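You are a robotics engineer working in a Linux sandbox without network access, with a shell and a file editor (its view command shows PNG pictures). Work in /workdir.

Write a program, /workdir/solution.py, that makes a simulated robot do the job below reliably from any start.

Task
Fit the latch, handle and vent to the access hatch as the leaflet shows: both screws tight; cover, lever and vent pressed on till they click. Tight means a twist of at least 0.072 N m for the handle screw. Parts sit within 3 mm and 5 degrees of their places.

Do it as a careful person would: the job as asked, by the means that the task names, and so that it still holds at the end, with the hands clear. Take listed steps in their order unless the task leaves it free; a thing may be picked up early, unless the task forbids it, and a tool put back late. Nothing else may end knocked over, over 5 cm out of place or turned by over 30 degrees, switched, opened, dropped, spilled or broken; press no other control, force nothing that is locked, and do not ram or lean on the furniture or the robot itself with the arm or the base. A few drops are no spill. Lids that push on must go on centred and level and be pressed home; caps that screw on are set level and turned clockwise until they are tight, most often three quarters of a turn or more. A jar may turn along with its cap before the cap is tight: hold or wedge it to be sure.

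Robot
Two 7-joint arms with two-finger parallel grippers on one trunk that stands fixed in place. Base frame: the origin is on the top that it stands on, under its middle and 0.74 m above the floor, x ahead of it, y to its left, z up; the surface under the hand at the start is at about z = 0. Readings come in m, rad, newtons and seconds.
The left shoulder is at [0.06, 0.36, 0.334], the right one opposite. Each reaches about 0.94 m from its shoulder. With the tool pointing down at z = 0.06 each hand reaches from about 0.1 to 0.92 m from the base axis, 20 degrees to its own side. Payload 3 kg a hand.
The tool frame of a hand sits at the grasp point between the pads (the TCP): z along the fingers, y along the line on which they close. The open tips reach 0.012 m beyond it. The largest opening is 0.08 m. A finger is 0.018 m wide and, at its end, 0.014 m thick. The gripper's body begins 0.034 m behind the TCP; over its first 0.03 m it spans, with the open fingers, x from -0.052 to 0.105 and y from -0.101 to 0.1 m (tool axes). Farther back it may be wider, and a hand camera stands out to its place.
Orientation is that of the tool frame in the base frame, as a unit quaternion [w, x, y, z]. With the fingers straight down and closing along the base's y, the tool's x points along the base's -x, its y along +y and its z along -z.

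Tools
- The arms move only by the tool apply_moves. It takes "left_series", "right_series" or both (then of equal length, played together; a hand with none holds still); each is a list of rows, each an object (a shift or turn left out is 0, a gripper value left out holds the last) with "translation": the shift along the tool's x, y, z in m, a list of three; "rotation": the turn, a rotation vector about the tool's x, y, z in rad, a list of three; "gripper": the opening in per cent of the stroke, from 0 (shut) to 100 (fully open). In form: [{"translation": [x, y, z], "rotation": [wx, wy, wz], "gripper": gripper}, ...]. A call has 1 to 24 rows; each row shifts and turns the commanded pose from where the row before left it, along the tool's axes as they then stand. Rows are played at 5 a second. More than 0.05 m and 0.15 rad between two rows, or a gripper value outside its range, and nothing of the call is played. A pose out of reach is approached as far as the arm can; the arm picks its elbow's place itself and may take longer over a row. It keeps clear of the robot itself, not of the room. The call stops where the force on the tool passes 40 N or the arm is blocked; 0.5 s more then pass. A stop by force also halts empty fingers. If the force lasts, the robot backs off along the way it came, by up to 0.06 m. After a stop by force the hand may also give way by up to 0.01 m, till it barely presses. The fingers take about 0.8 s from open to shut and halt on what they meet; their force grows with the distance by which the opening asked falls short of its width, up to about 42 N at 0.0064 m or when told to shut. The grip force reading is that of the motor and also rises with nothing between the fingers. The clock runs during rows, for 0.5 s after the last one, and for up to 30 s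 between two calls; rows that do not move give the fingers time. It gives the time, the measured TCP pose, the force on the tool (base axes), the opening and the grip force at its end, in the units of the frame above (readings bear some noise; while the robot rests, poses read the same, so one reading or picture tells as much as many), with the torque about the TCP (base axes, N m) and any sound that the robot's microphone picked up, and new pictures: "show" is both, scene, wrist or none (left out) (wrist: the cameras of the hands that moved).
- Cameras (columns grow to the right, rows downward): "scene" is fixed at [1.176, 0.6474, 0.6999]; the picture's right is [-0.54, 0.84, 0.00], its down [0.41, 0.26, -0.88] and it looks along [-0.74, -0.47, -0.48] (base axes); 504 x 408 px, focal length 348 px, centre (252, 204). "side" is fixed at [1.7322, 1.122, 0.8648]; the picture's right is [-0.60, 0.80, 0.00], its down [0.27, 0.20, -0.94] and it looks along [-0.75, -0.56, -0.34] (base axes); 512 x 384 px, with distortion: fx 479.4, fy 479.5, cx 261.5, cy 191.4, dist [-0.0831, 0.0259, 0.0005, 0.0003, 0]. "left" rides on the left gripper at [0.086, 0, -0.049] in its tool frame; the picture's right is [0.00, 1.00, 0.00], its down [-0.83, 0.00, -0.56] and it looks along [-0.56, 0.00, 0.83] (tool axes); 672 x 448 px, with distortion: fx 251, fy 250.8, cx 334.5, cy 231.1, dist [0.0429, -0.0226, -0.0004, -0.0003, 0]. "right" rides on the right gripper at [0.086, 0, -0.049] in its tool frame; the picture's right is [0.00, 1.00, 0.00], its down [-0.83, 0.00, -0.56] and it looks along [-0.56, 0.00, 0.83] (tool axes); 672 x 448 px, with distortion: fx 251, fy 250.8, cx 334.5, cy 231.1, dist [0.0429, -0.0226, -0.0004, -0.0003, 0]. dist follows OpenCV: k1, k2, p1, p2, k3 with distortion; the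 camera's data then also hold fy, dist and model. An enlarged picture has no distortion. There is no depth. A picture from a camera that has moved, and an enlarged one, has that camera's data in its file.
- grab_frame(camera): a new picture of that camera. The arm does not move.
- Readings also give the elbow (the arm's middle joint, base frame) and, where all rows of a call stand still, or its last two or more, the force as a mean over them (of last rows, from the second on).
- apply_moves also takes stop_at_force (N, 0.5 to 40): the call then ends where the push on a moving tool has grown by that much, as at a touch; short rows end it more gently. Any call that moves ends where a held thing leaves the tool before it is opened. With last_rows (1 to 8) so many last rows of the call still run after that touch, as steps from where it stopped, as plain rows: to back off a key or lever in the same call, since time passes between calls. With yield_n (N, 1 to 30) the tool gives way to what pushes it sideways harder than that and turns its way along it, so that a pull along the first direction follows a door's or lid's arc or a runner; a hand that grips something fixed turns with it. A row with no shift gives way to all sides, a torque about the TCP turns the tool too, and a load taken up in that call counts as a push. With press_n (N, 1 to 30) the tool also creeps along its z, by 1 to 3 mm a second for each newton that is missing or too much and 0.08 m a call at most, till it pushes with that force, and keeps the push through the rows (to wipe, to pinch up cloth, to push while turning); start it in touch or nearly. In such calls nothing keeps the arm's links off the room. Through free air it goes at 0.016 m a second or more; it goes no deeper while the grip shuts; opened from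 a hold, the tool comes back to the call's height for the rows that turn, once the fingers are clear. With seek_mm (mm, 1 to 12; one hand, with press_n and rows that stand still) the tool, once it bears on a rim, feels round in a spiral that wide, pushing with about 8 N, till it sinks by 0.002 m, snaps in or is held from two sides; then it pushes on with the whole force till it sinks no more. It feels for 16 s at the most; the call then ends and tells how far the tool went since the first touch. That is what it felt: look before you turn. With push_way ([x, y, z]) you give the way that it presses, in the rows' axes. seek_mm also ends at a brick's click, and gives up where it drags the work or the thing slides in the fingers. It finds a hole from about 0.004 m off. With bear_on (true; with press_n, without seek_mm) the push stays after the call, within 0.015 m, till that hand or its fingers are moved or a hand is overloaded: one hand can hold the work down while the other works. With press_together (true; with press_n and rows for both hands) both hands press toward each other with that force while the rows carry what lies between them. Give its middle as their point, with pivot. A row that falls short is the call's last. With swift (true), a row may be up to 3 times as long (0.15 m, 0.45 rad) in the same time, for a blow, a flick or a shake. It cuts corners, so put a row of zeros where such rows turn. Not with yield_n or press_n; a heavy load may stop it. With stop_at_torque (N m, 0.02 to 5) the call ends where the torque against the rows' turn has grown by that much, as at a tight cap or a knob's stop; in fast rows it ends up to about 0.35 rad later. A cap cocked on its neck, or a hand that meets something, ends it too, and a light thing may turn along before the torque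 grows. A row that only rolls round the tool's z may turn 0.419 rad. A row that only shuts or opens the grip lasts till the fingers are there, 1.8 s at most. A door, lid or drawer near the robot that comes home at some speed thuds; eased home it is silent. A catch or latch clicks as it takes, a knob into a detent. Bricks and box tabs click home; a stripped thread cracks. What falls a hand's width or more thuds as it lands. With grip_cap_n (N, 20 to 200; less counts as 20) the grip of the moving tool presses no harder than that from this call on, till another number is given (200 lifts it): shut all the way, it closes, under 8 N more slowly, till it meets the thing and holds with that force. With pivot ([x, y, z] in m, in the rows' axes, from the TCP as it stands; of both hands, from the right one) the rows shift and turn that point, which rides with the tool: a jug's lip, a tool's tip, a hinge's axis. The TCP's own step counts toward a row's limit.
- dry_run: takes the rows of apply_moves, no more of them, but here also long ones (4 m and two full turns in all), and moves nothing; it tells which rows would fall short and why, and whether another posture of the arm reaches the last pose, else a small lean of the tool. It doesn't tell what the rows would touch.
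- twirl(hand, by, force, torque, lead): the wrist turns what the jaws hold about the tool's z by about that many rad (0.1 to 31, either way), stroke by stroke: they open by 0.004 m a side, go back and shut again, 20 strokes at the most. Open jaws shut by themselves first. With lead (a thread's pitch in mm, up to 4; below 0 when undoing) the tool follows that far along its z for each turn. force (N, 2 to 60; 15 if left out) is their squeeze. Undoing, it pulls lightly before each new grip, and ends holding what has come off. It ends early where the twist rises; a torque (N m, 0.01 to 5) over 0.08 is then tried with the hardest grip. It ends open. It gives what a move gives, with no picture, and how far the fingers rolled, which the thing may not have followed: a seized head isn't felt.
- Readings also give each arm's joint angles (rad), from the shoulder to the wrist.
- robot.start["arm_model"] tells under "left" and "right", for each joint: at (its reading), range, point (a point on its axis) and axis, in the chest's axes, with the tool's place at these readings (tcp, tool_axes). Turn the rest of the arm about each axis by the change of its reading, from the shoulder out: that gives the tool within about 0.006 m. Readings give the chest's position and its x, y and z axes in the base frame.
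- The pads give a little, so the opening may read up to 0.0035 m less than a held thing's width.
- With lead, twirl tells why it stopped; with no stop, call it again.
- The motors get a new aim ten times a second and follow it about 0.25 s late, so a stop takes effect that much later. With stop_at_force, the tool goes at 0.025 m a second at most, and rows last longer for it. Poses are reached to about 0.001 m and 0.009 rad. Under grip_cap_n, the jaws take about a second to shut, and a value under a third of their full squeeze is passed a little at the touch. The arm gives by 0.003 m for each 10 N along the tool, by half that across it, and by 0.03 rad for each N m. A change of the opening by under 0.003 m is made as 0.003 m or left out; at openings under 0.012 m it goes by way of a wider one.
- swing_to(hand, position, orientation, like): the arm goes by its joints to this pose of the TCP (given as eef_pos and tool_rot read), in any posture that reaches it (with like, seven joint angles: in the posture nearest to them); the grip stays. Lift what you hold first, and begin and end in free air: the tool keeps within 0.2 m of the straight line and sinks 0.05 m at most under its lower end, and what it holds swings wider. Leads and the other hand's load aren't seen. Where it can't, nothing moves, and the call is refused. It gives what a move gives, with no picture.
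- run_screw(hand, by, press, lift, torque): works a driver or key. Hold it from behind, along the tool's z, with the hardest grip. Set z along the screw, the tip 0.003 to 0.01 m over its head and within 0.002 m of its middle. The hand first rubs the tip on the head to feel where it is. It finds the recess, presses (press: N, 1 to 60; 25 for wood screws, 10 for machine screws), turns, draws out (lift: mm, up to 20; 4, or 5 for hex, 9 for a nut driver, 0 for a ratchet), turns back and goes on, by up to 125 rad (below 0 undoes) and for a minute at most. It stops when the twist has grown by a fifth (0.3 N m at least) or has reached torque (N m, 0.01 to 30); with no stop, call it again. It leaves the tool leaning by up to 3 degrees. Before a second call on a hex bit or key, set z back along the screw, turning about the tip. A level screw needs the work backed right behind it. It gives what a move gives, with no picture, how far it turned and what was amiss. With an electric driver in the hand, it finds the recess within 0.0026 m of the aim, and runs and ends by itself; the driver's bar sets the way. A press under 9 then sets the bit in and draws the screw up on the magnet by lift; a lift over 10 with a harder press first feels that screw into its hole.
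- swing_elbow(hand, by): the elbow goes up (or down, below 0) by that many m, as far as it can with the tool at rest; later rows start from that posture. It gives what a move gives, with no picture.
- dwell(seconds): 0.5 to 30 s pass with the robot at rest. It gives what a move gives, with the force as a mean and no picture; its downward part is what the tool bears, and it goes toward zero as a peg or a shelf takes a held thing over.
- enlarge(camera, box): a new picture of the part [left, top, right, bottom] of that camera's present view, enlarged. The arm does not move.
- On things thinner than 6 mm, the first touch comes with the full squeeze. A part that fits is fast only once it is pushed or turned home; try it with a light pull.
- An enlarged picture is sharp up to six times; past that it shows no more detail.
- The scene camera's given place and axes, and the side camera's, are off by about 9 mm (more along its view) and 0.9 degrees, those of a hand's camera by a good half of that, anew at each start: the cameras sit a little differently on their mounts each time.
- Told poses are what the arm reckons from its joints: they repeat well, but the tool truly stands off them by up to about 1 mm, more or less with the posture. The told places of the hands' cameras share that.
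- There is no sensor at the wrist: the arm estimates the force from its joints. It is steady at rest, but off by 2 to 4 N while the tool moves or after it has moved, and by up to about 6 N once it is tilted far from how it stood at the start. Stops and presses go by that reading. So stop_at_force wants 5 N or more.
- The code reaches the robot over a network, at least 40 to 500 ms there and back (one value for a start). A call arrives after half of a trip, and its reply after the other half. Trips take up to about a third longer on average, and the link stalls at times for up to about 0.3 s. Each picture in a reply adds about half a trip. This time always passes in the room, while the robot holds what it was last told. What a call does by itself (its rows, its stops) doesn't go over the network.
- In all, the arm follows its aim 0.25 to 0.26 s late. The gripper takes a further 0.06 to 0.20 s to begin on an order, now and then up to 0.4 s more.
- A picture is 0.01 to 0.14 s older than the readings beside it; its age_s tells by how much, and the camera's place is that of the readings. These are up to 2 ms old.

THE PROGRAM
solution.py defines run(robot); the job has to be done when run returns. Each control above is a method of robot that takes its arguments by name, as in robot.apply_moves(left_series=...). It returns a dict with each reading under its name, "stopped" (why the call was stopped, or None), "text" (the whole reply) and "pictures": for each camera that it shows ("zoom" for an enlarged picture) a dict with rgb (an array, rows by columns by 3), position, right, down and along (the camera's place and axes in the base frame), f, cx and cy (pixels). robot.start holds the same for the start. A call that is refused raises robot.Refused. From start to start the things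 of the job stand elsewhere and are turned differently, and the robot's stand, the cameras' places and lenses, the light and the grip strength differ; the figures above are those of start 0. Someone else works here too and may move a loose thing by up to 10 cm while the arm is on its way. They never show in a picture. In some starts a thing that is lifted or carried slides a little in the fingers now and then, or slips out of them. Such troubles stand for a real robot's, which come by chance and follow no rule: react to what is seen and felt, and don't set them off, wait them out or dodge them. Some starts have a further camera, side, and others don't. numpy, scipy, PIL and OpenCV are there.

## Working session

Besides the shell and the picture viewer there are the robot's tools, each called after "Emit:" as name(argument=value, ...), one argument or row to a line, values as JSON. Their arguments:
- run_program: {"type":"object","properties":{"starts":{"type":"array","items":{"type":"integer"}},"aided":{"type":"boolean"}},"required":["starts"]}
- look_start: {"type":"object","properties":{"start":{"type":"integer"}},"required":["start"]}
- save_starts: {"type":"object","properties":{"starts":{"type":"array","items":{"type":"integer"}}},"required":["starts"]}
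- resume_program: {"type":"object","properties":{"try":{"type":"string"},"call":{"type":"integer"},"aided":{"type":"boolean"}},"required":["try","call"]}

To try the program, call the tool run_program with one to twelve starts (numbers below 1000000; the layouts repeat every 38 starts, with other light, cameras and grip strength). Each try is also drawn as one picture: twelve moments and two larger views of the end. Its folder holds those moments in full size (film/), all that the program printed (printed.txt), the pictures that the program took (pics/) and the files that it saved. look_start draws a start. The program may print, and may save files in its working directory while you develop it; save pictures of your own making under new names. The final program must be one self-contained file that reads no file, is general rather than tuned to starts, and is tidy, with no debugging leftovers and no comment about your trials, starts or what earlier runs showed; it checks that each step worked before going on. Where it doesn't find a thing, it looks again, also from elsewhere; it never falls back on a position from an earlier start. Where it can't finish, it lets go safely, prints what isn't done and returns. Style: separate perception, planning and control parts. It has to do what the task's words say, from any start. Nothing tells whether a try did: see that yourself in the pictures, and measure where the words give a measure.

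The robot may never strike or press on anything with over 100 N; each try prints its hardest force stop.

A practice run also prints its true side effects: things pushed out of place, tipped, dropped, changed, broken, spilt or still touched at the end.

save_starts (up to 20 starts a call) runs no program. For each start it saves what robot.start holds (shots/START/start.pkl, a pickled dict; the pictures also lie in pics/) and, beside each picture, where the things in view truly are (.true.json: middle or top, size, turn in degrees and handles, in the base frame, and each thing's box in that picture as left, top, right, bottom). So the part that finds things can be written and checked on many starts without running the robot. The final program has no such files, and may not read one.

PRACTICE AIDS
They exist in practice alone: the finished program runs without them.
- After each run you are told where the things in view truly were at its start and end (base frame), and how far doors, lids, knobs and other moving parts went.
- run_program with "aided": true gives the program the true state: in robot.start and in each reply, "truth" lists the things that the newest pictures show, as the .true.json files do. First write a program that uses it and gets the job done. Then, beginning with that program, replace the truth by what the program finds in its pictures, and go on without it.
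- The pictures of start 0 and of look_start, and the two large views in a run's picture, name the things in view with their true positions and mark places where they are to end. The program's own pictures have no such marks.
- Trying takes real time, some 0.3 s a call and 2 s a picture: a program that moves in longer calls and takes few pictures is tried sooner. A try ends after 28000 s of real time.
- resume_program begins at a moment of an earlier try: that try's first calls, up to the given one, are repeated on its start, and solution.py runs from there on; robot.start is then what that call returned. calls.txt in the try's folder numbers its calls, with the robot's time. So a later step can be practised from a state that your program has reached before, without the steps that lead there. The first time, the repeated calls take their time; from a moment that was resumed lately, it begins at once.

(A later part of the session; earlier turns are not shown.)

Emit:
run_program(
  starts=[264,265,249,231,253,262,261,250],
)

```text
start 264: the program ran to its end; ended at 917 s after 476 calls; force stops 0; side effects: none; picture: runs/038_start264/film.png
truly, at the start (base frame, m): access hatch middle [0.593, 0.116, 0.029], turned 178.0 degrees; tubular latch middle [0.602, 0.332, 0.009], turned -90.0 degrees; square spindle middle [0.311, 0.212, 0.04], turned 180.0 degrees; spring cassette middle [0.753, 0.202, 0.005], turned -177.0 degrees; inner rose plate middle [0.796, 0.124, 0.005], turned -82.0 degrees; handle screw middle [0.404, 0.146, 0.003], turned 161.0 degrees; handle screw middle [0.686, 0.278, 0.003], turned 105.0 degrees; rose cover middle [0.759, 0.297, 0.008], turned -128.0 degrees; lever handle middle [0.384, 0.293, 0.034], turned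 -90.0 degrees; round vent middle [0.858, 0.279, 0.011], turned -28.0 degrees; access hatch leaflet middle [0.578, -0.114, 0.203], turned 180.0 degrees; electric cross screwdriver middle [0.343, 0.091, 0.159], turned 180.0 degrees; heating manifold leaflet middle [0.572, -0.331, 0.203], turned 0.0 degrees; way bar (green end pushed in: it drives in; red: o middle [0.343, 0.096, 0.108], slid to 0.005 (shut -0.005, open 0.005); electric cross screwdriver shaft middle [0.343, 0.09, 0.055], turned to -0.0 degrees (shut 0.0, open 360.0)
truly, at the end (base frame, m): access hatch middle [0.646, 0.114, 0.029], turned 178.0 degrees; tubular latch middle [0.586, 0.185, 0.031], turned 178.0 degrees; square spindle middle [0.586, 0.159, 0.054], turned -92.0 degrees; spring cassette middle [0.586, 0.16, 0.045], turned -179.0 degrees; inner rose plate middle [0.587, 0.159, 0.056], turned -2.0 degrees; rose cover middle [0.586, 0.159, 0.062], turned 178.0 degrees; lever handle middle [0.585, 0.108, 0.091], turned 178.0 degrees; round vent middle [0.708, 0.094, 0.053], turned -44.0 degrees; access hatch leaflet middle [0.578, -0.114, 0.203], turned 180.0 degrees; trim sleeve middle [0.98, 0.07, 0.021], turned 180.0 degrees; flow knob middle [0.98, 0.16, 0.013], turned 180.0 degrees; knob insert middle [0.98, 0.24, 0.008], turned 180.0 degrees; electric cross screwdriver middle [0.341, 0.09, 0.159], turned -180.0 degrees; diverter cartridge middle [1.055, 0.051, 0.034], turned 180.0 degrees; retaining nut middle [1.055, 0.125, 0.007], turned 180.0 degrees
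truly, parts that move: way bar (green end pushed in: it drives in; red: o slides from -5 (shut) to 5 (open) mm: 5 at the start, 5 to 5 on the way, 5 at the end; electric cross screwdriver shaft turns from 0 (shut) to 360 (open) degrees: -0 at the start, -4578.3 to -0 on the way, -4578.3 at the end
T fit the second screw: the fingers met something on their way to the second screw.
END real 1188 calls 472 t 916.0

start 265: the program ran to its end; ended at 1266 s after 643 calls; force stops 0; side effects: none; picture: runs/038_start265/film.png
truly, at the start (base frame, m): access hatch middle [0.528, 0.16, 0.029], turned -180.0 degrees; tubular latch middle [0.562, 0.325, 0.009], turned -90.0 degrees; square spindle middle [0.261, 0.262, 0.04], turned 180.0 degrees; spring cassette middle [0.715, 0.057, 0.005], turned 56.0 degrees; inner rose plate middle [0.752, 0.203, 0.005], turned 47.0 degrees; handle screw middle [0.631, 0.353, 0.003], turned 40.0 degrees; handle screw middle [0.447, 0.312, 0.003], turned 153.0 degrees; rose cover middle [0.693, 0.335, 0.008], turned -169.0 degrees; lever handle middle [0.349, 0.289, 0.016], turned -83.0 degrees; round vent middle [0.784, 0.318, 0.011], turned -30.0 degrees; access hatch leaflet middle [0.528, -0.064, 0.203], turned 180.0 degrees; electric cross screwdriver middle [0.293, 0.141, 0.159], turned 180.0 degrees; way bar (green end pushed in: it drives in; red: o middle [0.293, 0.146, 0.108], slid to 0.005 (shut -0.005, open 0.005); heating manifold leaflet middle [0.522, -0.281, 0.203], turned 0.0 degrees; electric cross screwdriver shaft middle [0.293, 0.14, 0.055], turned to -0.0 degrees (shut 0.0, open 360.0)
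truly, at the end (base frame, m): access hatch middle [0.499, 0.161, 0.029], turned 180.0 degrees; tubular latch middle [0.438, 0.23, 0.031], turned 180.0 degrees; square spindle middle [0.438, 0.204, 0.054], turned 180.0 degrees; spring cassette middle [0.438, 0.203, 0.045], turned -2.0 degrees; inner rose plate middle [0.438, 0.203, 0.056], turned 0.0 degrees; rose cover middle [0.437, 0.204, 0.062], turned 90.0 degrees; lever handle middle [0.437, 0.153, 0.091], turned 180.0 degrees; round vent middle [0.561, 0.143, 0.053], turned -57.0 degrees; access hatch leaflet middle [0.528, -0.064, 0.203], turned 180.0 degrees; electric cross screwdriver middle [0.293, 0.141, 0.159], turned -180.0 degrees; way bar (green end pushed in: it drives in; red: o middle [0.293, 0.146, 0.109], slid to 0.005 (shut -0.005, open 0.005); trim sleeve middle [0.93, 0.12, 0.021], turned -180.0 degrees; flow knob middle [0.93, 0.21, 0.013], turned 180.0 degrees; knob insert middle [0.93, 0.29, 0.008], turned -180.0 degrees; heating manifold leaflet middle [0.522, -0.281, 0.203], turned 0.0 degrees
truly, parts that move: way bar (green end pushed in: it drives in; red: o slides from -5 (shut) to 5 (open) mm: 5 at the start, 5 to 5 on the way, 5 at the end; electric cross screwdriver shaft turns from 0 (shut) to 360 (open) degrees: -0 at the start, -4642.9 to -0 on the way, -4642.9 at the end
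T fit the first screw: the screw slipped out of the fingers.
T fit the rose cover: the cover slipped out of the fingers.
END real 1576 calls 640 t 1265.2

start 249: the program ran to its end; ended at 960 s after 576 calls; force stops 0; side effects: none; picture: runs/038_start249/film.png
truly, at the start (base frame, m): access hatch middle [0.483, 0.109, 0.029], turned 177.0 degrees; tubular latch middle [0.513, 0.259, 0.009], turned -90.0 degrees; square spindle middle [0.211, 0.212, 0.04], turned 180.0 degrees; spring cassette middle [0.409, 0.267, 0.005], turned 118.0 degrees; inner rose plate middle [0.714, 0.142, 0.005], turned -23.0 degrees; handle screw middle [0.356, 0.33, 0.003], turned -155.0 degrees; handle screw middle [0.53, 0.316, 0.003], turned 21.0 degrees; rose cover middle [0.7, 0.247, 0.008], turned 173.0 degrees; lever handle middle [0.199, 0.166, 0.01], turned 175.0 degrees; round vent middle [0.797, 0.231, 0.011], turned -61.0 degrees; access hatch leaflet middle [0.478, -0.118, 0.203], turned 179.0 degrees; electric cross screwdriver middle [0.243, 0.091, 0.159], turned 180.0 degrees; heating manifold leaflet middle [0.472, -0.331, 0.203], turned 0.0 degrees
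truly, at the end (base frame, m): access hatch middle [0.483, 0.109, 0.029], turned 177.0 degrees; tubular latch middle [0.425, 0.181, 0.031], turned 177.0 degrees; square spindle middle [0.424, 0.156, 0.054], turned -92.0 degrees; spring cassette middle [0.424, 0.156, 0.045], turned 96.0 degrees; inner rose plate middle [0.422, 0.155, 0.056], turned -3.0 degrees; rose cover middle [0.423, 0.155, 0.062], turned 177.0 degrees; lever handle middle [0.421, 0.104, 0.091], turned 178.0 degrees; round vent middle [0.544, 0.089, 0.053], turned -94.0 degrees; access hatch leaflet middle [0.478, -0.118, 0.203], turned 179.0 degrees; electric cross screwdriver middle [0.245, 0.091, 0.159], turned -180.0 degrees; trim sleeve middle [0.88, 0.07, 0.021], turned -180.0 degrees; flow knob middle [0.88, 0.16, 0.013], turned 180.0 degrees; knob insert middle [0.88, 0.24, 0.008], turned -180.0 degrees; heating manifold leaflet middle [0.472, -0.331, 0.203], turned 0.0 degrees; diverter cartridge middle [0.955, 0.051, 0.034], turned -180.0 degrees; retaining nut middle [0.955, 0.125, 0.007], turned -180.0 degrees
truly, parts that move: way bar (green end pushed in: it drives in; red: o slides from -5 (shut) to 5 (open) mm: 5 at the start, 5 to 5 on the way, 5 at the end; electric cross screwdriver shaft turns from 0 (shut) to 360 (open) degrees: -0 at the start, -4657.6 to -0 on the way, -4657.6 at the end
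T fit the spindle: the fingers met something on their way to the spindle.
END real 1311 calls 571 t 959.5

start 231: the program ran to its end; ended at 1470 s after 740 calls; force stops 0; side effects: none; picture: runs/038_start231/film.png
truly, at the start (base frame, m): access hatch middle [0.467, 0.084, 0.029], turned 9.0 degrees; tubular latch middle [0.556, 0.259, 0.009], turned -98.0 degrees; square spindle middle [0.211, 0.212, 0.04], turned 180.0 degrees; spring cassette middle [0.437, 0.301, 0.005], turned -27.0 degrees; inner rose plate middle [0.679, 0.074, 0.005], turned -158.0 degrees; handle screw middle [0.37, 0.275, 0.003], turned -154.0 degrees; rose cover middle [0.732, 0.298, 0.008], turned -153.0 degrees; lever handle middle [0.255, 0.245, 0.022], turned -91.0 degrees; round vent middle [0.713, 0.189, 0.011], turned 6.0 degrees; access hatch leaflet middle [0.479, -0.12, 0.203], turned -179.0 degrees; heating manifold leaflet middle [0.472, -0.331, 0.203], turned 0.0 degrees; electric cross screwdriver middle [0.243, 0.091, 0.159], turned 180.0 degrees
truly, at the end (base frame, m): access hatch middle [0.512, 0.198, 0.029], turned 21.0 degrees; tubular latch middle [0.594, 0.157, 0.031], turned 21.0 degrees; square spindle middle [0.585, 0.182, 0.054], turned -159.0 degrees; spring cassette middle [0.584, 0.182, 0.045], turned -39.0 degrees; inner rose plate middle [0.584, 0.181, 0.057], turned -158.0 degrees; handle screw middle [0.204, 0.295, 0.003], turned -48.0 degrees; handle screw middle [0.37, 0.275, 0.003], turned -154.0 degrees; rose cover middle [0.732, 0.298, 0.008], turned -153.0 degrees; lever handle middle [0.255, 0.245, 0.022], turned -91.0 degrees; round vent middle [0.713, 0.189, 0.011], turned 6.0 degrees; electric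 cross screwdriver middle [0.242, 0.091, 0.159], turned 180.0 degrees; way bar (green end pushed in: it drives in; red: o middle [0.242, 0.096, 0.108], slid to 0.005 (shut -0.005, open 0.005); electric cross screwdriver shaft middle [0.243, 0.09, 0.055], turned to 0.0 degrees (shut 0.0, open 360.0); access hatch leaflet middle [0.479, -0.12, 0.203], turned -179.0 degrees
truly, parts that move: way bar (green end pushed in: it drives in; red: o slides from -5 (shut) to 5 (open) mm: 5 at the start, 5 to 5 on the way, 5 at the end; electric cross screwdriver shaft turns from 0 (shut) to 360 (open) degrees: -0 at the start, -0 to -0 on the way, 0 at the end
T fit the cassette: the fingers met something on their way to the cassette.
T fit the first screw: the hand can't get at the first screw.
T fit the first screw: the hand can't get at the first screw.
T fit the first screw: the hand can't get at the first screw.
T fit the first screw: the hand can't get at the first screw.
T fit the first screw: the hand can't get at the first screw.
T fit the first screw: the hand can't get at the first screw.
T fit the first screw: the hand can't get at the first screw.
T fit the first screw: the hand can't get at the first screw.
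T fit the first screw: the hand can't get at the first screw.
T fit the first screw: the hand can't get at the first screw.
T fit the first screw: the hand can't get at the first screw.
T fit the first screw: the hand can't get at the first screw.
T fit the first screw: the hand can't get at the first screw.
T fit the first screw: the hand can't get at the first screw.
GAVE UP fit the first screw
END real 2174 calls 727 t 1469.9

start 253: the program ran to its end; ended at 2359 s after 1529 calls; force stops 3, the hardest at 40 N; side effects: none; picture: runs/038_start253/film.png
truly, at the start (base frame, m): access hatch middle [0.528, 0.11, 0.029], turned 180.0 degrees; tubular latch middle [0.511, 0.276, 0.009], turned -178.0 degrees; square spindle middle [0.261, 0.212, 0.04], turned 180.0 degrees; spring cassette middle [0.59, 0.317, 0.005], turned -68.0 degrees; inner rose plate middle [0.754, 0.109, 0.005], turned -26.0 degrees; handle screw middle [0.31, 0.159, 0.003], turned 99.0 degrees; rose cover middle [0.702, 0.269, 0.008], turned 1.0 degrees; lever handle middle [0.352, 0.302, 0.024], turned -90.0 degrees; round vent middle [0.817, 0.28, 0.011], turned 43.0 degrees; access hatch leaflet middle [0.528, -0.114, 0.203], turned 180.0 degrees; electric cross screwdriver middle [0.293, 0.091, 0.159], turned 180.0 degrees; heating manifold leaflet middle [0.522, -0.331, 0.203], turned 0.0 degrees
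truly, at the end (base frame, m): access hatch middle [0.548, 0.099, 0.029], turned 180.0 degrees; tubular latch middle [0.486, 0.17, 0.031], turned 180.0 degrees; square spindle middle [0.486, 0.143, 0.054], turned 180.0 degrees; spring cassette middle [0.486, 0.143, 0.045], turned -90.0 degrees; inner rose plate middle [0.487, 0.143, 0.056], turned 0.0 degrees; rose cover middle [0.487, 0.142, 0.062], turned 0.0 degrees; lever handle middle [0.486, 0.091, 0.091], turned 180.0 degrees; round vent middle [0.61, 0.082, 0.053], turned -14.0 degrees; access hatch leaflet middle [0.528, -0.114, 0.203], turned 180.0 degrees; electric cross screwdriver middle [0.291, 0.092, 0.159], turned -180.0 degrees; trim sleeve middle [0.93, 0.07, 0.021], turned 180.0 degrees; flow knob middle [0.93, 0.16, 0.013], turned 180.0 degrees; knob insert middle [0.93, 0.24, 0.008], turned 180.0 degrees; diverter cartridge middle [1.005, 0.051, 0.034], turned 180.0 degrees; retaining nut middle [1.005, 0.125, 0.007], turned 180.0 degrees; heating manifold leaflet middle [0.522, -0.331, 0.203], turned 0.0 degrees
truly, parts that move: way bar (green end pushed in: it drives in; red: o slides from -5 (shut) to 5 (open) mm: 5 at the start, 5 to 5 on the way, 5 at the end; electric cross screwdriver shaft turns from 0 (shut) to 360 (open) degrees: -0 at the start, -4661.7 to -0 on the way, -4661.7 at the end
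T fit the latch: the latch slipped out of the fingers.
T fit the second screw: the screw slipped out of the fingers.
T fit the lever: the lever does not sit in the fingers as it should.
T fit the lever: the lever does not sit in the fingers as it should.
T fit the vent: the vent does not sit in the fingers as it should.
T fit the vent: the vent does not sit in the fingers as it should.
T fit the vent: the vent could not be got into the right grip.
T fit the vent: the vent could not be got into the right grip.
END real 3538 calls 1522 t 2359.1

start 262: the program ran to its end; ended at 2768 s after 1534 calls; force stops 1, the hardest at 40 N; side effects: none; picture: runs/038_start262/film.png
truly, at the start (base frame, m): access hatch middle [0.544, 0.105, 0.029], turned 180.0 degrees; tubular latch middle [0.566, 0.263, 0.009], turned 106.0 degrees; square spindle middle [0.261, 0.212, 0.04], turned 180.0 degrees; spring cassette middle [0.772, 0.138, 0.005], turned 17.0 degrees; inner rose plate middle [0.763, 0.068, 0.005], turned -81.0 degrees; handle screw middle [0.492, 0.272, 0.003], turned 2.0 degrees; handle screw middle [0.45, 0.286, 0.003], turned -158.0 degrees; rose cover middle [0.67, 0.298, 0.008], turned 175.0 degrees; lever handle middle [0.2, 0.27, 0.01], turned -161.0 degrees; round vent middle [0.764, 0.303, 0.011], turned -34.0 degrees; access hatch leaflet middle [0.528, -0.114, 0.203], turned 180.0 degrees; heating manifold leaflet middle [0.522, -0.331, 0.203], turned 0.0 degrees; electric cross screwdriver middle [0.293, 0.091, 0.159], turned 180.0 degrees; way bar (green end pushed in: it drives in; red: o middle [0.293, 0.096, 0.108], slid to 0.005 (shut -0.005, open 0.005); electric cross screwdriver shaft middle [0.293, 0.09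, 0.055], turned to -0.0 degrees (shut 0.0, open 360.0)
truly, at the end (base frame, m): access hatch middle [0.544, 0.105, 0.029], turned 180.0 degrees; tubular latch middle [0.482, 0.174, 0.031], turned 180.0 degrees; square spindle middle [0.269, 0.212, 0.039], turned 180.0 degrees; spring cassette middle [0.772, 0.138, 0.005], turned 17.0 degrees; inner rose plate middle [0.763, 0.068, 0.005], turned -81.0 degrees; handle screw middle [0.45, 0.286, 0.003], turned -158.0 degrees; rose cover middle [0.67, 0.298, 0.008], turned 175.0 degrees; lever handle middle [0.558, 0.301, 0.01], turned -46.0 degrees; round vent middle [0.764, 0.303, 0.011], turned -34.0 degrees; electric cross screwdriver middle [0.292, 0.091, 0.159], turned -180.0 degrees; way bar (green end pushed in: it drives in; red: o middle [0.292, 0.096, 0.109], slid to 0.005 (shut -0.005, open 0.005); electric cross screwdriver shaft middle [0.293, 0.09, 0.055], turned to 0.0 degrees (shut 0.0, open 360.0); access hatch leaflet middle [0.529, -0.115, 0.203], turned -180.0 degrees
truly, parts that move: way bar (green end pushed in: it drives in; red: o slides from -5 (shut) to 5 (open) mm: 5 at the start, 5 to 5 on the way, 5 at the end; electric cross screwdriver shaft turns from 0 (shut) to 360 (open) degrees: -0 at the start, -0 to -0 on the way, 0 at the end
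T fit the latch: the fingers met something on their way to the latch.
T fit the spindle: the spindle is not at its seat.
T fit the spindle: the hand can't get at the spindle.
T fit the spindle: the hand can't get at the spindle.
T fit the spindle: the hand can't get at the spindle.
T fit the spindle: the spindle was not found.
T fit the spindle: the hand can't get at the spindle.
T fit the spindle: the hand can't get at the spindle.
T fit the spindle: the hand can't get at the spindle.
T fit the spindle: the hand can't get at the spindle.
T fit the spindle: the hand can't get at the spindle.
T fit the spindle: the spindle is not where it was.
T fit the spindle: the arm can't reach the place.
T fit the spindle: the hand can't get at the spindle.
T fit the spindle: the hand can't get at the spindle.
GAVE UP fit the spindle
END real 3900 calls 1528 t 2767.8

start 261: the program ran to its end; ended at 958 s after 499 calls; force stops 0; side effects: none; picture: runs/038_start261/film.png
truly, at the start (base frame, m): access hatch middle [0.545, 0.113, 0.029], turned 179.0 degrees; tubular latch middle [0.536, 0.274, 0.009], turned -92.0 degrees; square spindle middle [0.261, 0.212, 0.04], turned 180.0 degrees; spring cassette middle [0.546, 0.336, 0.005], turned -23.0 degrees; inner rose plate middle [0.765, 0.09, 0.005], turned 28.0 degrees; handle screw middle [0.622, 0.247, 0.003], turned -81.0 degrees; handle screw middle [0.433, 0.273, 0.003], turned -161.0 degrees; rose cover middle [0.798, 0.243, 0.008], turned -85.0 degrees; lever handle middle [0.219, 0.186, 0.01], turned 132.0 degrees; round vent middle [0.699, 0.278, 0.011], turned 62.0 degrees; access hatch leaflet middle [0.528, -0.114, 0.203], turned 180.0 degrees; heating manifold leaflet middle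 [0.522, -0.331, 0.203], turned 0.0 degrees; electric cross screwdriver middle [0.293, 0.091, 0.159], turned 180.0 degrees
truly, at the end (base frame, m): access hatch middle [0.545, 0.113, 0.029], turned 178.0 degrees; tubular latch middle [0.486, 0.184, 0.031], turned 178.0 degrees; square spindle middle [0.485, 0.158, 0.054], turned -176.0 degrees; spring cassette middle [0.485, 0.158, 0.045], turned -32.0 degrees; inner rose plate middle [0.485, 0.157, 0.056], turned -2.0 degrees; rose cover middle [0.484, 0.158, 0.062], turned -92.0 degrees; lever handle middle [0.483, 0.107, 0.091], turned 178.0 degrees; round vent middle [0.607, 0.094, 0.053], turned 38.0 degrees; access hatch leaflet middle [0.528, -0.114, 0.203], turned 180.0 degrees; electric cross screwdriver middle [0.291, 0.092, 0.159], turned 180.0 degrees; trim sleeve middle [0.93, 0.07, 0.021], turned 180.0 degrees; flow knob middle [0.93, 0.16, 0.013], turned 180.0 degrees; knob insert middle [0.93, 0.24, 0.008], turned 180.0 degrees; diverter cartridge middle [1.005, 0.051, 0.034], turned 180.0 degrees; retaining nut middle [1.005, 0.125, 0.007], turned 180.0 degrees; heating manifold leaflet middle [0.522, -0.331, 0.203], turned 0.0 degrees
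truly, parts that move: way bar (green end pushed in: it drives in; red: o slides from -5 (shut) to 5 (open) mm: 5 at the start, 5 to 5 on the way, 5 at the end; electric cross screwdriver shaft turns from 0 (shut) to 360 (open) degrees: -0 at the start, -4571.2 to -0 on the way, -4571.2 at the end
END real 1238 calls 495 t 956.8

start 250: the program ran to its end; ended at 2165 s after 1331 calls; force stops 0; side effects: none; picture: runs/038_start250/film.png
truly, at the start (base frame, m): access hatch middle [0.549, 0.153, 0.029], turned 177.0 degrees; tubular latch middle [0.673, 0.341, 0.009], turned 78.0 degrees; square spindle middle [0.261, 0.262, 0.04], turned 180.0 degrees; spring cassette middle [0.523, 0.325, 0.005], turned 61.0 degrees; inner rose plate middle [0.764, 0.116, 0.005], turned 85.0 degrees; handle screw middle [0.505, 0.285, 0.003], turned 64.0 degrees; handle screw middle [0.227, 0.304, 0.003], turned 138.0 degrees; rose cover middle [0.445, 0.36, 0.008], turned -155.0 degrees; lever handle middle [0.197, 0.186, 0.01], turned -157.0 degrees; round vent middle [0.776, 0.232, 0.011], turned -8.0 degrees; access hatch leaflet middle [0.528, -0.064, 0.203], turned 180.0 degrees; heating manifold leaflet middle [0.522, -0.281, 0.203], turned 0.0 degrees; electric cross screwdriver middle [0.293, 0.141, 0.159], turned 180.0 degrees; way bar (green end pushed in: it drives in; red: o middle [0.293, 0.146, 0.108], slid to 0.005 (shut -0.005, open 0.005)
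truly, at the end (base frame, m): access hatch middle [0.549, 0.153, 0.029], turned 177.0 degrees; tubular latch middle [0.65, 0.388, 0.01], turned -87.0 degrees; square spindle middle [0.261, 0.262, 0.04], turned 180.0 degrees; spring cassette middle [0.523, 0.325, 0.005], turned 61.0 degrees; inner rose plate middle [0.764, 0.116, 0.005], turned 85.0 degrees; handle screw middle [0.227, 0.304, 0.003], turned 138.0 degrees; rose cover middle [0.445, 0.36, 0.008], turned -155.0 degrees; lever handle middle [0.197, 0.186, 0.01], turned -157.0 degrees; round vent middle [0.776, 0.232, 0.011], turned -8.0 degrees; electric cross screwdriver middle [0.293, 0.141, 0.159], turned 180.0 degrees; way bar (green end pushed in: it drives in; red: o middle [0.293, 0.146, 0.108], slid to 0.005 (shut -0.005, open 0.005); access hatch leaflet middle [0.528, -0.064, 0.203], turned 180.0 degrees; electric cross screwdriver shaft middle [0.293, 0.14, 0.055], turned to -0.0 degrees (shut 0.0, open 360.0)
truly, parts that move: way bar (green end pushed in: it drives in; red: o slides from -5 (shut) to 5 (open) mm: 5 at the start, 5 to 5 on the way, 5 at the end; electric cross screwdriver shaft turns from 0 (shut) to 360 (open) degrees: -0 at the start, -0 to -0 on the way, -0 at the end
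T fit the latch: the latch slipped out of the fingers.
T fit the latch: the latch was not found.
T fit the latch: the latch was not found.
T fit the latch: the latch was not found.
T fit the latch: the latch was not found.
T fit the latch: the latch was not found.
T fit the latch: the latch was not found.
T fit the latch: the latch was not found.
T fit the latch: the latch was not found.
T fit the latch: the latch was not found.
T fit the latch: the latch was not found.
T fit the latch: the latch was not found.
T fit the latch: the latch was not found.
T fit the latch: the latch was not found.
GAVE UP fit the latch
END real 2424 calls 1319 t 2164.6
```

```bash
cd /workdir; ls runs/038_start250 runs/038_start250/my | head -40; grep -v "^ *$" runs/038_start250/log.txt | cut -c1-220 | head -90
```

```text
runs/038_start250:
calls.txt
film
film.png
log.pkl
log.txt
my
pics
printed.txt
solution.py

runs/038_start250/my:
001_confirm_latch.jpg
002_glance_latch.jpg
003_locate_hatch_hatch.jpg
004_confirm_latch.jpg
005_confirm_latch.jpg
006_confirm_latch.jpg
007_confirm_latch.jpg
008_confirm_latch.jpg
009_confirm_latch.jpg
010_locate_hatch_hatch.jpg
011_confirm_latch.jpg
012_confirm_latch.jpg
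013_confirm_latch.jpg
014_confirm_latch.jpg
015_confirm_latch.jpg
016_confirm_latch.jpg
017_locate_hatch_hatch.jpg
018_confirm_latch.jpg
019_confirm_latch.jpg
020_confirm_latch.jpg
021_confirm_latch.jpg
022_locate_hatch_hatch.jpg
023_review_spindle.jpg
024_review_cassette.jpg
025_review_plate.jpg
026_review_screw.jpg
027_review_screw.jpg
028_review_cover.jpg
STEP 0 find the hatch and the parts real 0
  #10 t13 REST right None
  #44 t62 CALIB left [-1.1 -1.7 3.6][-0.0 -0.0 0.3]
  #44 t62 SURVEY left mount [-1.1 -1.7 3.6][-0.0 -0.0 0.3] missing []
 ck 1 call 44
STEP 1 fit the latch real 102
  #48 t77 1 confirm latch s0.89 sh1.00 d [0.4 -0.5 0.1][0.2 0.1 0.1]
  #48 t77 TAKE latch lean 8 open 28  tcp [0.0 45.2 25.6]
  #50 t81 2 glance latch s0.91 sh1.00 d [0.2 0.4 0.4][0.0 0.0 0.0]
  #54 t90 REPLY row 11 (left hand): the held thing left the tool; the comman  z 106.8 F [0.7 0.3 -0.7]
Trouble while trying to fit the latch: the latch slipped out of the fingers.
  #59 t97 3 locate_hatch hatch s0.86 sh1.00 d [-0.2 0.3 0.0][0.0 0.0 -0.0]
  #70 t114 4 confirm latch s0.44 sh1.00 d [0.2 0.5 0.1][0.0 -0.4 0.8]
  #70 t114 5 confirm latch s0.48 sh1.00 d [0.1 0.5 -0.1][0.3 2.5 1.0]
  #74 t119 6 confirm latch s0.39 sh1.00 d [0.3 -0.2 0.1][0.1 -0.5 0.3]
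  #74 t119 7 confirm latch s0.43 sh1.00 d [0.9 -0.4 -1.9][0.3 1.4 0.2]
  #78 t123 8 confirm latch s0.16 sh1.00 d [-1.6 1.5 -0.0][-0.2 0.1 -2.5]
  #78 t123 9 confirm latch s0.30 sh1.00 d [-0.9 -4.4 -1.0][2.3 -4.0 -0.2]
  #82 t129 10 locate_hatch hatch s0.86 sh1.00 d [0.2 -0.1 0.0][0.0 0.0 -0.0]
  #110 t172 11 confirm latch s0.37 sh1.00 d [-0.3 -0.5 0.1][0.1 0.3 -0.1]
  #110 t172 12 confirm latch s0.42 sh1.00 d [-0.2 0.1 -0.1][-0.2 -2.4 0.0]
  #114 t177 13 confirm latch s0.23 sh1.00 d [-1.3 2.0 -0.0][0.0 0.1 3.4]
  #114 t177 14 confirm latch s0.42 sh1.00 d [-1.6 -0.1 -1.0][0.8 -8.5 -0.3]
  #118 t182 15 confirm latch s0.10 sh0.96 d [-1.7 3.1 -0.0][0.0 0.0 -0.3]
  #118 t182 16 confirm latch s0.29 sh1.00 d [-2.7 1.1 -0.3][5.8 -3.8 -1.5]
  #122 t187 17 locate_hatch hatch s0.86 sh1.00 d [-0.0 0.2 0.0][0.0 0.0 -0.0]
REFUSED swing_to {'hand': '', 'position': [0.001, 0.284, 0.644], 'orientation': [-0.095, -0.222, 0.942, 0.231], 'like': [0.909, -0.964, 0.155, 1.919, 0.3, 2.673, 1.662]} from [1.63, -0.23, -0.59, 2.464, -0.171, 1.368, -0
REFUSED swing_to {'hand': '', 'position': [0.001, 0.284, 0.644], 'orientation': [-0.095, -0.222, 0.942, 0.231], 'like': [0.909, -0.964, 0.155, 1.919, 0.3, 2.673, 1.662]} from [1.211, -0.592, -0.175, 2.192, 0.072, 2.019, 
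  #154 t242 18 confirm latch s0.19 sh1.00 d [-0.3 0.4 -0.1][-0.1 0.5 -1.2]
  #154 t242 19 confirm latch s0.34 sh1.00 d [-1.1 0.7 -0.7][3.0 -12.1 0.3]
  #158 t247 20 confirm latch s0.39 sh1.00 d [0.2 -0.1 0.1][0.0 0.7 -0.1]
  #158 t247 21 confirm latch s0.43 sh1.00 d [-0.0 -0.0 -1.1][0.0 5.6 -0.1]
Trouble while trying to fit the latch: the latch was not found.
  #162 t254 22 locate_hatch hatch s0.83 sh1.00 d [0.0 -0.6 0.0][0.0 -0.0 0.0]
  #186 t286 23 review spindle s0.71 sh0.77 d [0.6 0.6 0.1][0.2 -0.1 1.2]
  #186 t286 24 review cassette s0.77 sh1.00 d [-0.1 0.1 0.0][0.1 -0.1 -0.1]
  #186 t286 25 review plate s0.72 sh1.00 d [0.3 -0.2 0.1][-0.2 -0.1 0.2]
  #186 t286 26 review screw s0.67 sh1.00 d [0.1 0.4 -0.0][0.0 -0.0 0.1]
  #186 t286 27 review screw s0.64 sh1.00 d [-0.3 -0.5 -0.1][0.0 0.1 0.5]
  #186 t286 28 review cover s0.87 sh1.00 d [-0.1 -0.1 0.1][0.0 -0.1 -0.1]
  #186 t286 29 review lever s0.67 sh1.00 d [0.2 0.1 -0.0][-0.6 -0.0 0.3]
  #186 t286 30 review vent s0.87 sh1.00 d [0.0 -0.2 0.1][-0.0 -0.1 0.0]
  #196 t303 31 confirm latch s0.38 sh1.00 d [0.8 -0.6 0.1][-0.1 0.3 0.1]
  #196 t303 32 confirm latch s0.39 sh1.00 d [0.7 -0.5 1.0][-0.4 0.8 -0.0]
  #200 t312 33 confirm latch s0.12 sh1.00 d [-4.7 -0.1 -0.0][-0.0 -0.1 0.2]
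  #200 t312 34 confirm latch s0.54 sh1.00 d [0.2 -0.0 -2.1][2.6 -3.2 1.3]
  #204 t317 35 confirm latch s0.30 sh1.00 d [0.1 1.0 -0.0][0.1 0.0 -1.0]
  #204 t317 36 confirm latch s0.44 sh1.00 d [3.9 -1.4 -9.6][-1.7 2.4 -0.0]
  #208 t322 37 confirm latch s0.24 sh1.00 d [2.4 -1.6 0.0][-0.1 0.1 4.6]
  #208 t322 38 confirm latch s0.45 sh1.00 d [1.4 0.7 -2.3][1.2 1.3 0.7]
  #212 t328 39 locate_hatch hatch s0.87 sh1.00 d [0.0 0.1 0.0][0.0 -0.0 0.0]
  #240 t372 40 locate_hatch hatch s0.86 sh1.00 d [0.2 0.1 0.0][0.0 0.0 -0.0]
  #268 t418 41 confirm latch s0.09 sh1.00 d [1.2 -0.1 -0.0][0.0 0.0 2.7]
  #268 t418 42 confirm latch s0.35 sh1.00 d [-5.3 0.0 0.8][1.8 9.4 -1.0]
  #272 t422 43 confirm latch s0.09 sh1.00 d [-1.7 -0.5 0.0][-0.0 -0.0 -4.0]
  #272 t422 44 confirm latch s0.37 sh1.00 d [-3.1 -1.4 1.0][1.3 6.2 -1.8]
Trouble while trying to fit the latch: the latch was not found.
  #276 t430 45 locate_hatch hatch s0.85 sh1.00 d [-0.3 0.2 0.0][0.0 0.0 0.0]
  #287 t444 46 confirm latch s0.44 sh1.00 d [0.5 0.1 0.1][-0.0 -0.4 -0.1]
  #287 t444 47 confirm latch s0.49 sh1.00 d [0.3 -0.0 1.3][-0.2 5.9 0.2]
  #291 t453 48 locate_hatch hatch s0.87 sh1.00 d [-0.0 -0.1 0.0][-0.0 0.0 -0.0]
  #319 t498 49 confirm latch s0.24 sh1.00 d [3.7 0.7 -0.0][0.1 -0.0 -0.1]
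  #319 t498 50 confirm latch s0.20 sh1.00 d [-1.9 0.7 1.2][-2.0 5.9 0.8]
  #323 t503 51 locate_hatch hatch s0.87 sh1.00 d [0.0 0.0 0.0][0.0 0.0 0.0]
Trouble while trying to fit the latch: the latch was not found.
  #351 t552 52 locate_hatch hatch s0.86 sh1.00 d [0.1 0.0 0.0][0.0 0.0 0.0]
  #375 t587 53 review spindle s0.72 sh0.77 d [0.7 0.3 0.1][0.2 -0.2 1.4]
  #375 t587 54 review cassette s0.77 sh1.00 d [-0.3 0.0 0.1][0.1 -0.1 -0.2]
  #375 t587 55 review plate s0.75 sh1.00 d [0.0 0.2 0.1][-0.0 0.0 0.1]
  #375 t587 56 review screw s0.69 sh1.00 d [0.1 -0.0 -0.0][-0.0 0.0 0.4]
  #375 t587 57 review screw s0.61 sh1.00 d [-0.3 -0.3 -0.1][0.0 0.1 0.4]
  #375 t587 58 review cover s0.79 sh1.00 d [0.2 -0.4 0.1][0.0 -0.2 -0.2]
  #375 t587 59 review lever s0.68 sh1.00 d [0.4 -0.1 -0.0][-0.6 -0.1 0.3]
  #375 t587 60 review vent s0.87 sh1.00 d [-0.0 0.1 0.0][-0.0 -0.1 -0.6]
  #385 t603 61 confirm latch s0.38 sh1.00 d [0.9 -0.6 0.1][0.1 0.3 0.1]
  #385 t603 62 confirm latch s0.40 sh1.00 d [0.7 -0.5 0.9][-0.6 0.8 -0.0]
  #389 t612 63 confirm latch s0.11 sh1.00 d [-5.0 0.0 -0.0][0.0 -0.1 0.0]
  #389 t612 64 confirm latch s0.50 sh1.00 d [0.4 0.4 -1.8][3.1 -1.6 1.6]
  #393 t617 65 confirm latch s0.37 sh1.00 d [0.7 1.5 -0.0][0.1 0.2 -0.0]
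  #393 t617 66 confirm latch s0.41 sh1.00 d [1.2 1.0 -4.0][-1.4 2.2 -0.1]
  #397 t623 67 locate_hatch hatch s0.86 sh1.00 d [0.1 -0.1 0.0][0.0 0.0 0.0]
REFUSED swing_to {'hand': '', 'position': [0.001, 0.284, 0.644], 'orientation': [-0.095, -0.222, 0.942, 0.231], 'like': [0.909, -0.964, 0.155, 1.919, 0.3, 2.673, 1.662]} from [1.623, -0.234, -0.583, 2.466, -0.173, 1.365,
REFUSED swing_to {'hand': '', 'position': [0.001, 0.284, 0.644], 'orientation': [-0.095, -0.222, 0.942, 0.231], 'like': [0.909, -0.964, 0.155, 1.919, 0.3, 2.673, 1.662]} from [1.208, -0.593, -0.175, 2.192, 0.075, 2.018, 
  #429 t669 68 confirm latch s0.41 sh1.00 d [-0.0 -0.4 0.2][-0.0 1.1 -0.3]
  #429 t669 69 confirm latch s0.48 sh1.00 d [-0.1 -0.1 1.1][-0.3 3.3 -0.2]
  #433 t681 70 confirm latch s0.14 sh1.00 d [-2.4 -0.4 -0.0][-0.2 -0.0 -2.1]
  #433 t681 71 confirm latch s0.38 sh1.00 d [-0.6 0.5 -0.2][0.6 -5.3 -0.2]
  #437 t685 72 confirm latch s0.18 sh1.00 d [-1.9 -1.0 0.1][-0.1 0.1 -2.0]
  #437 t685 73 confirm latch s0.34 sh1.00 d [-0.8 0.4 -1.4][1.0 -10.2 -0.4]
  #441 t691 74 locate_hatch hatch s0.84 sh1.00 d [-0.2 -0.1 0.0][0.0 -0.0 -0.0]
```

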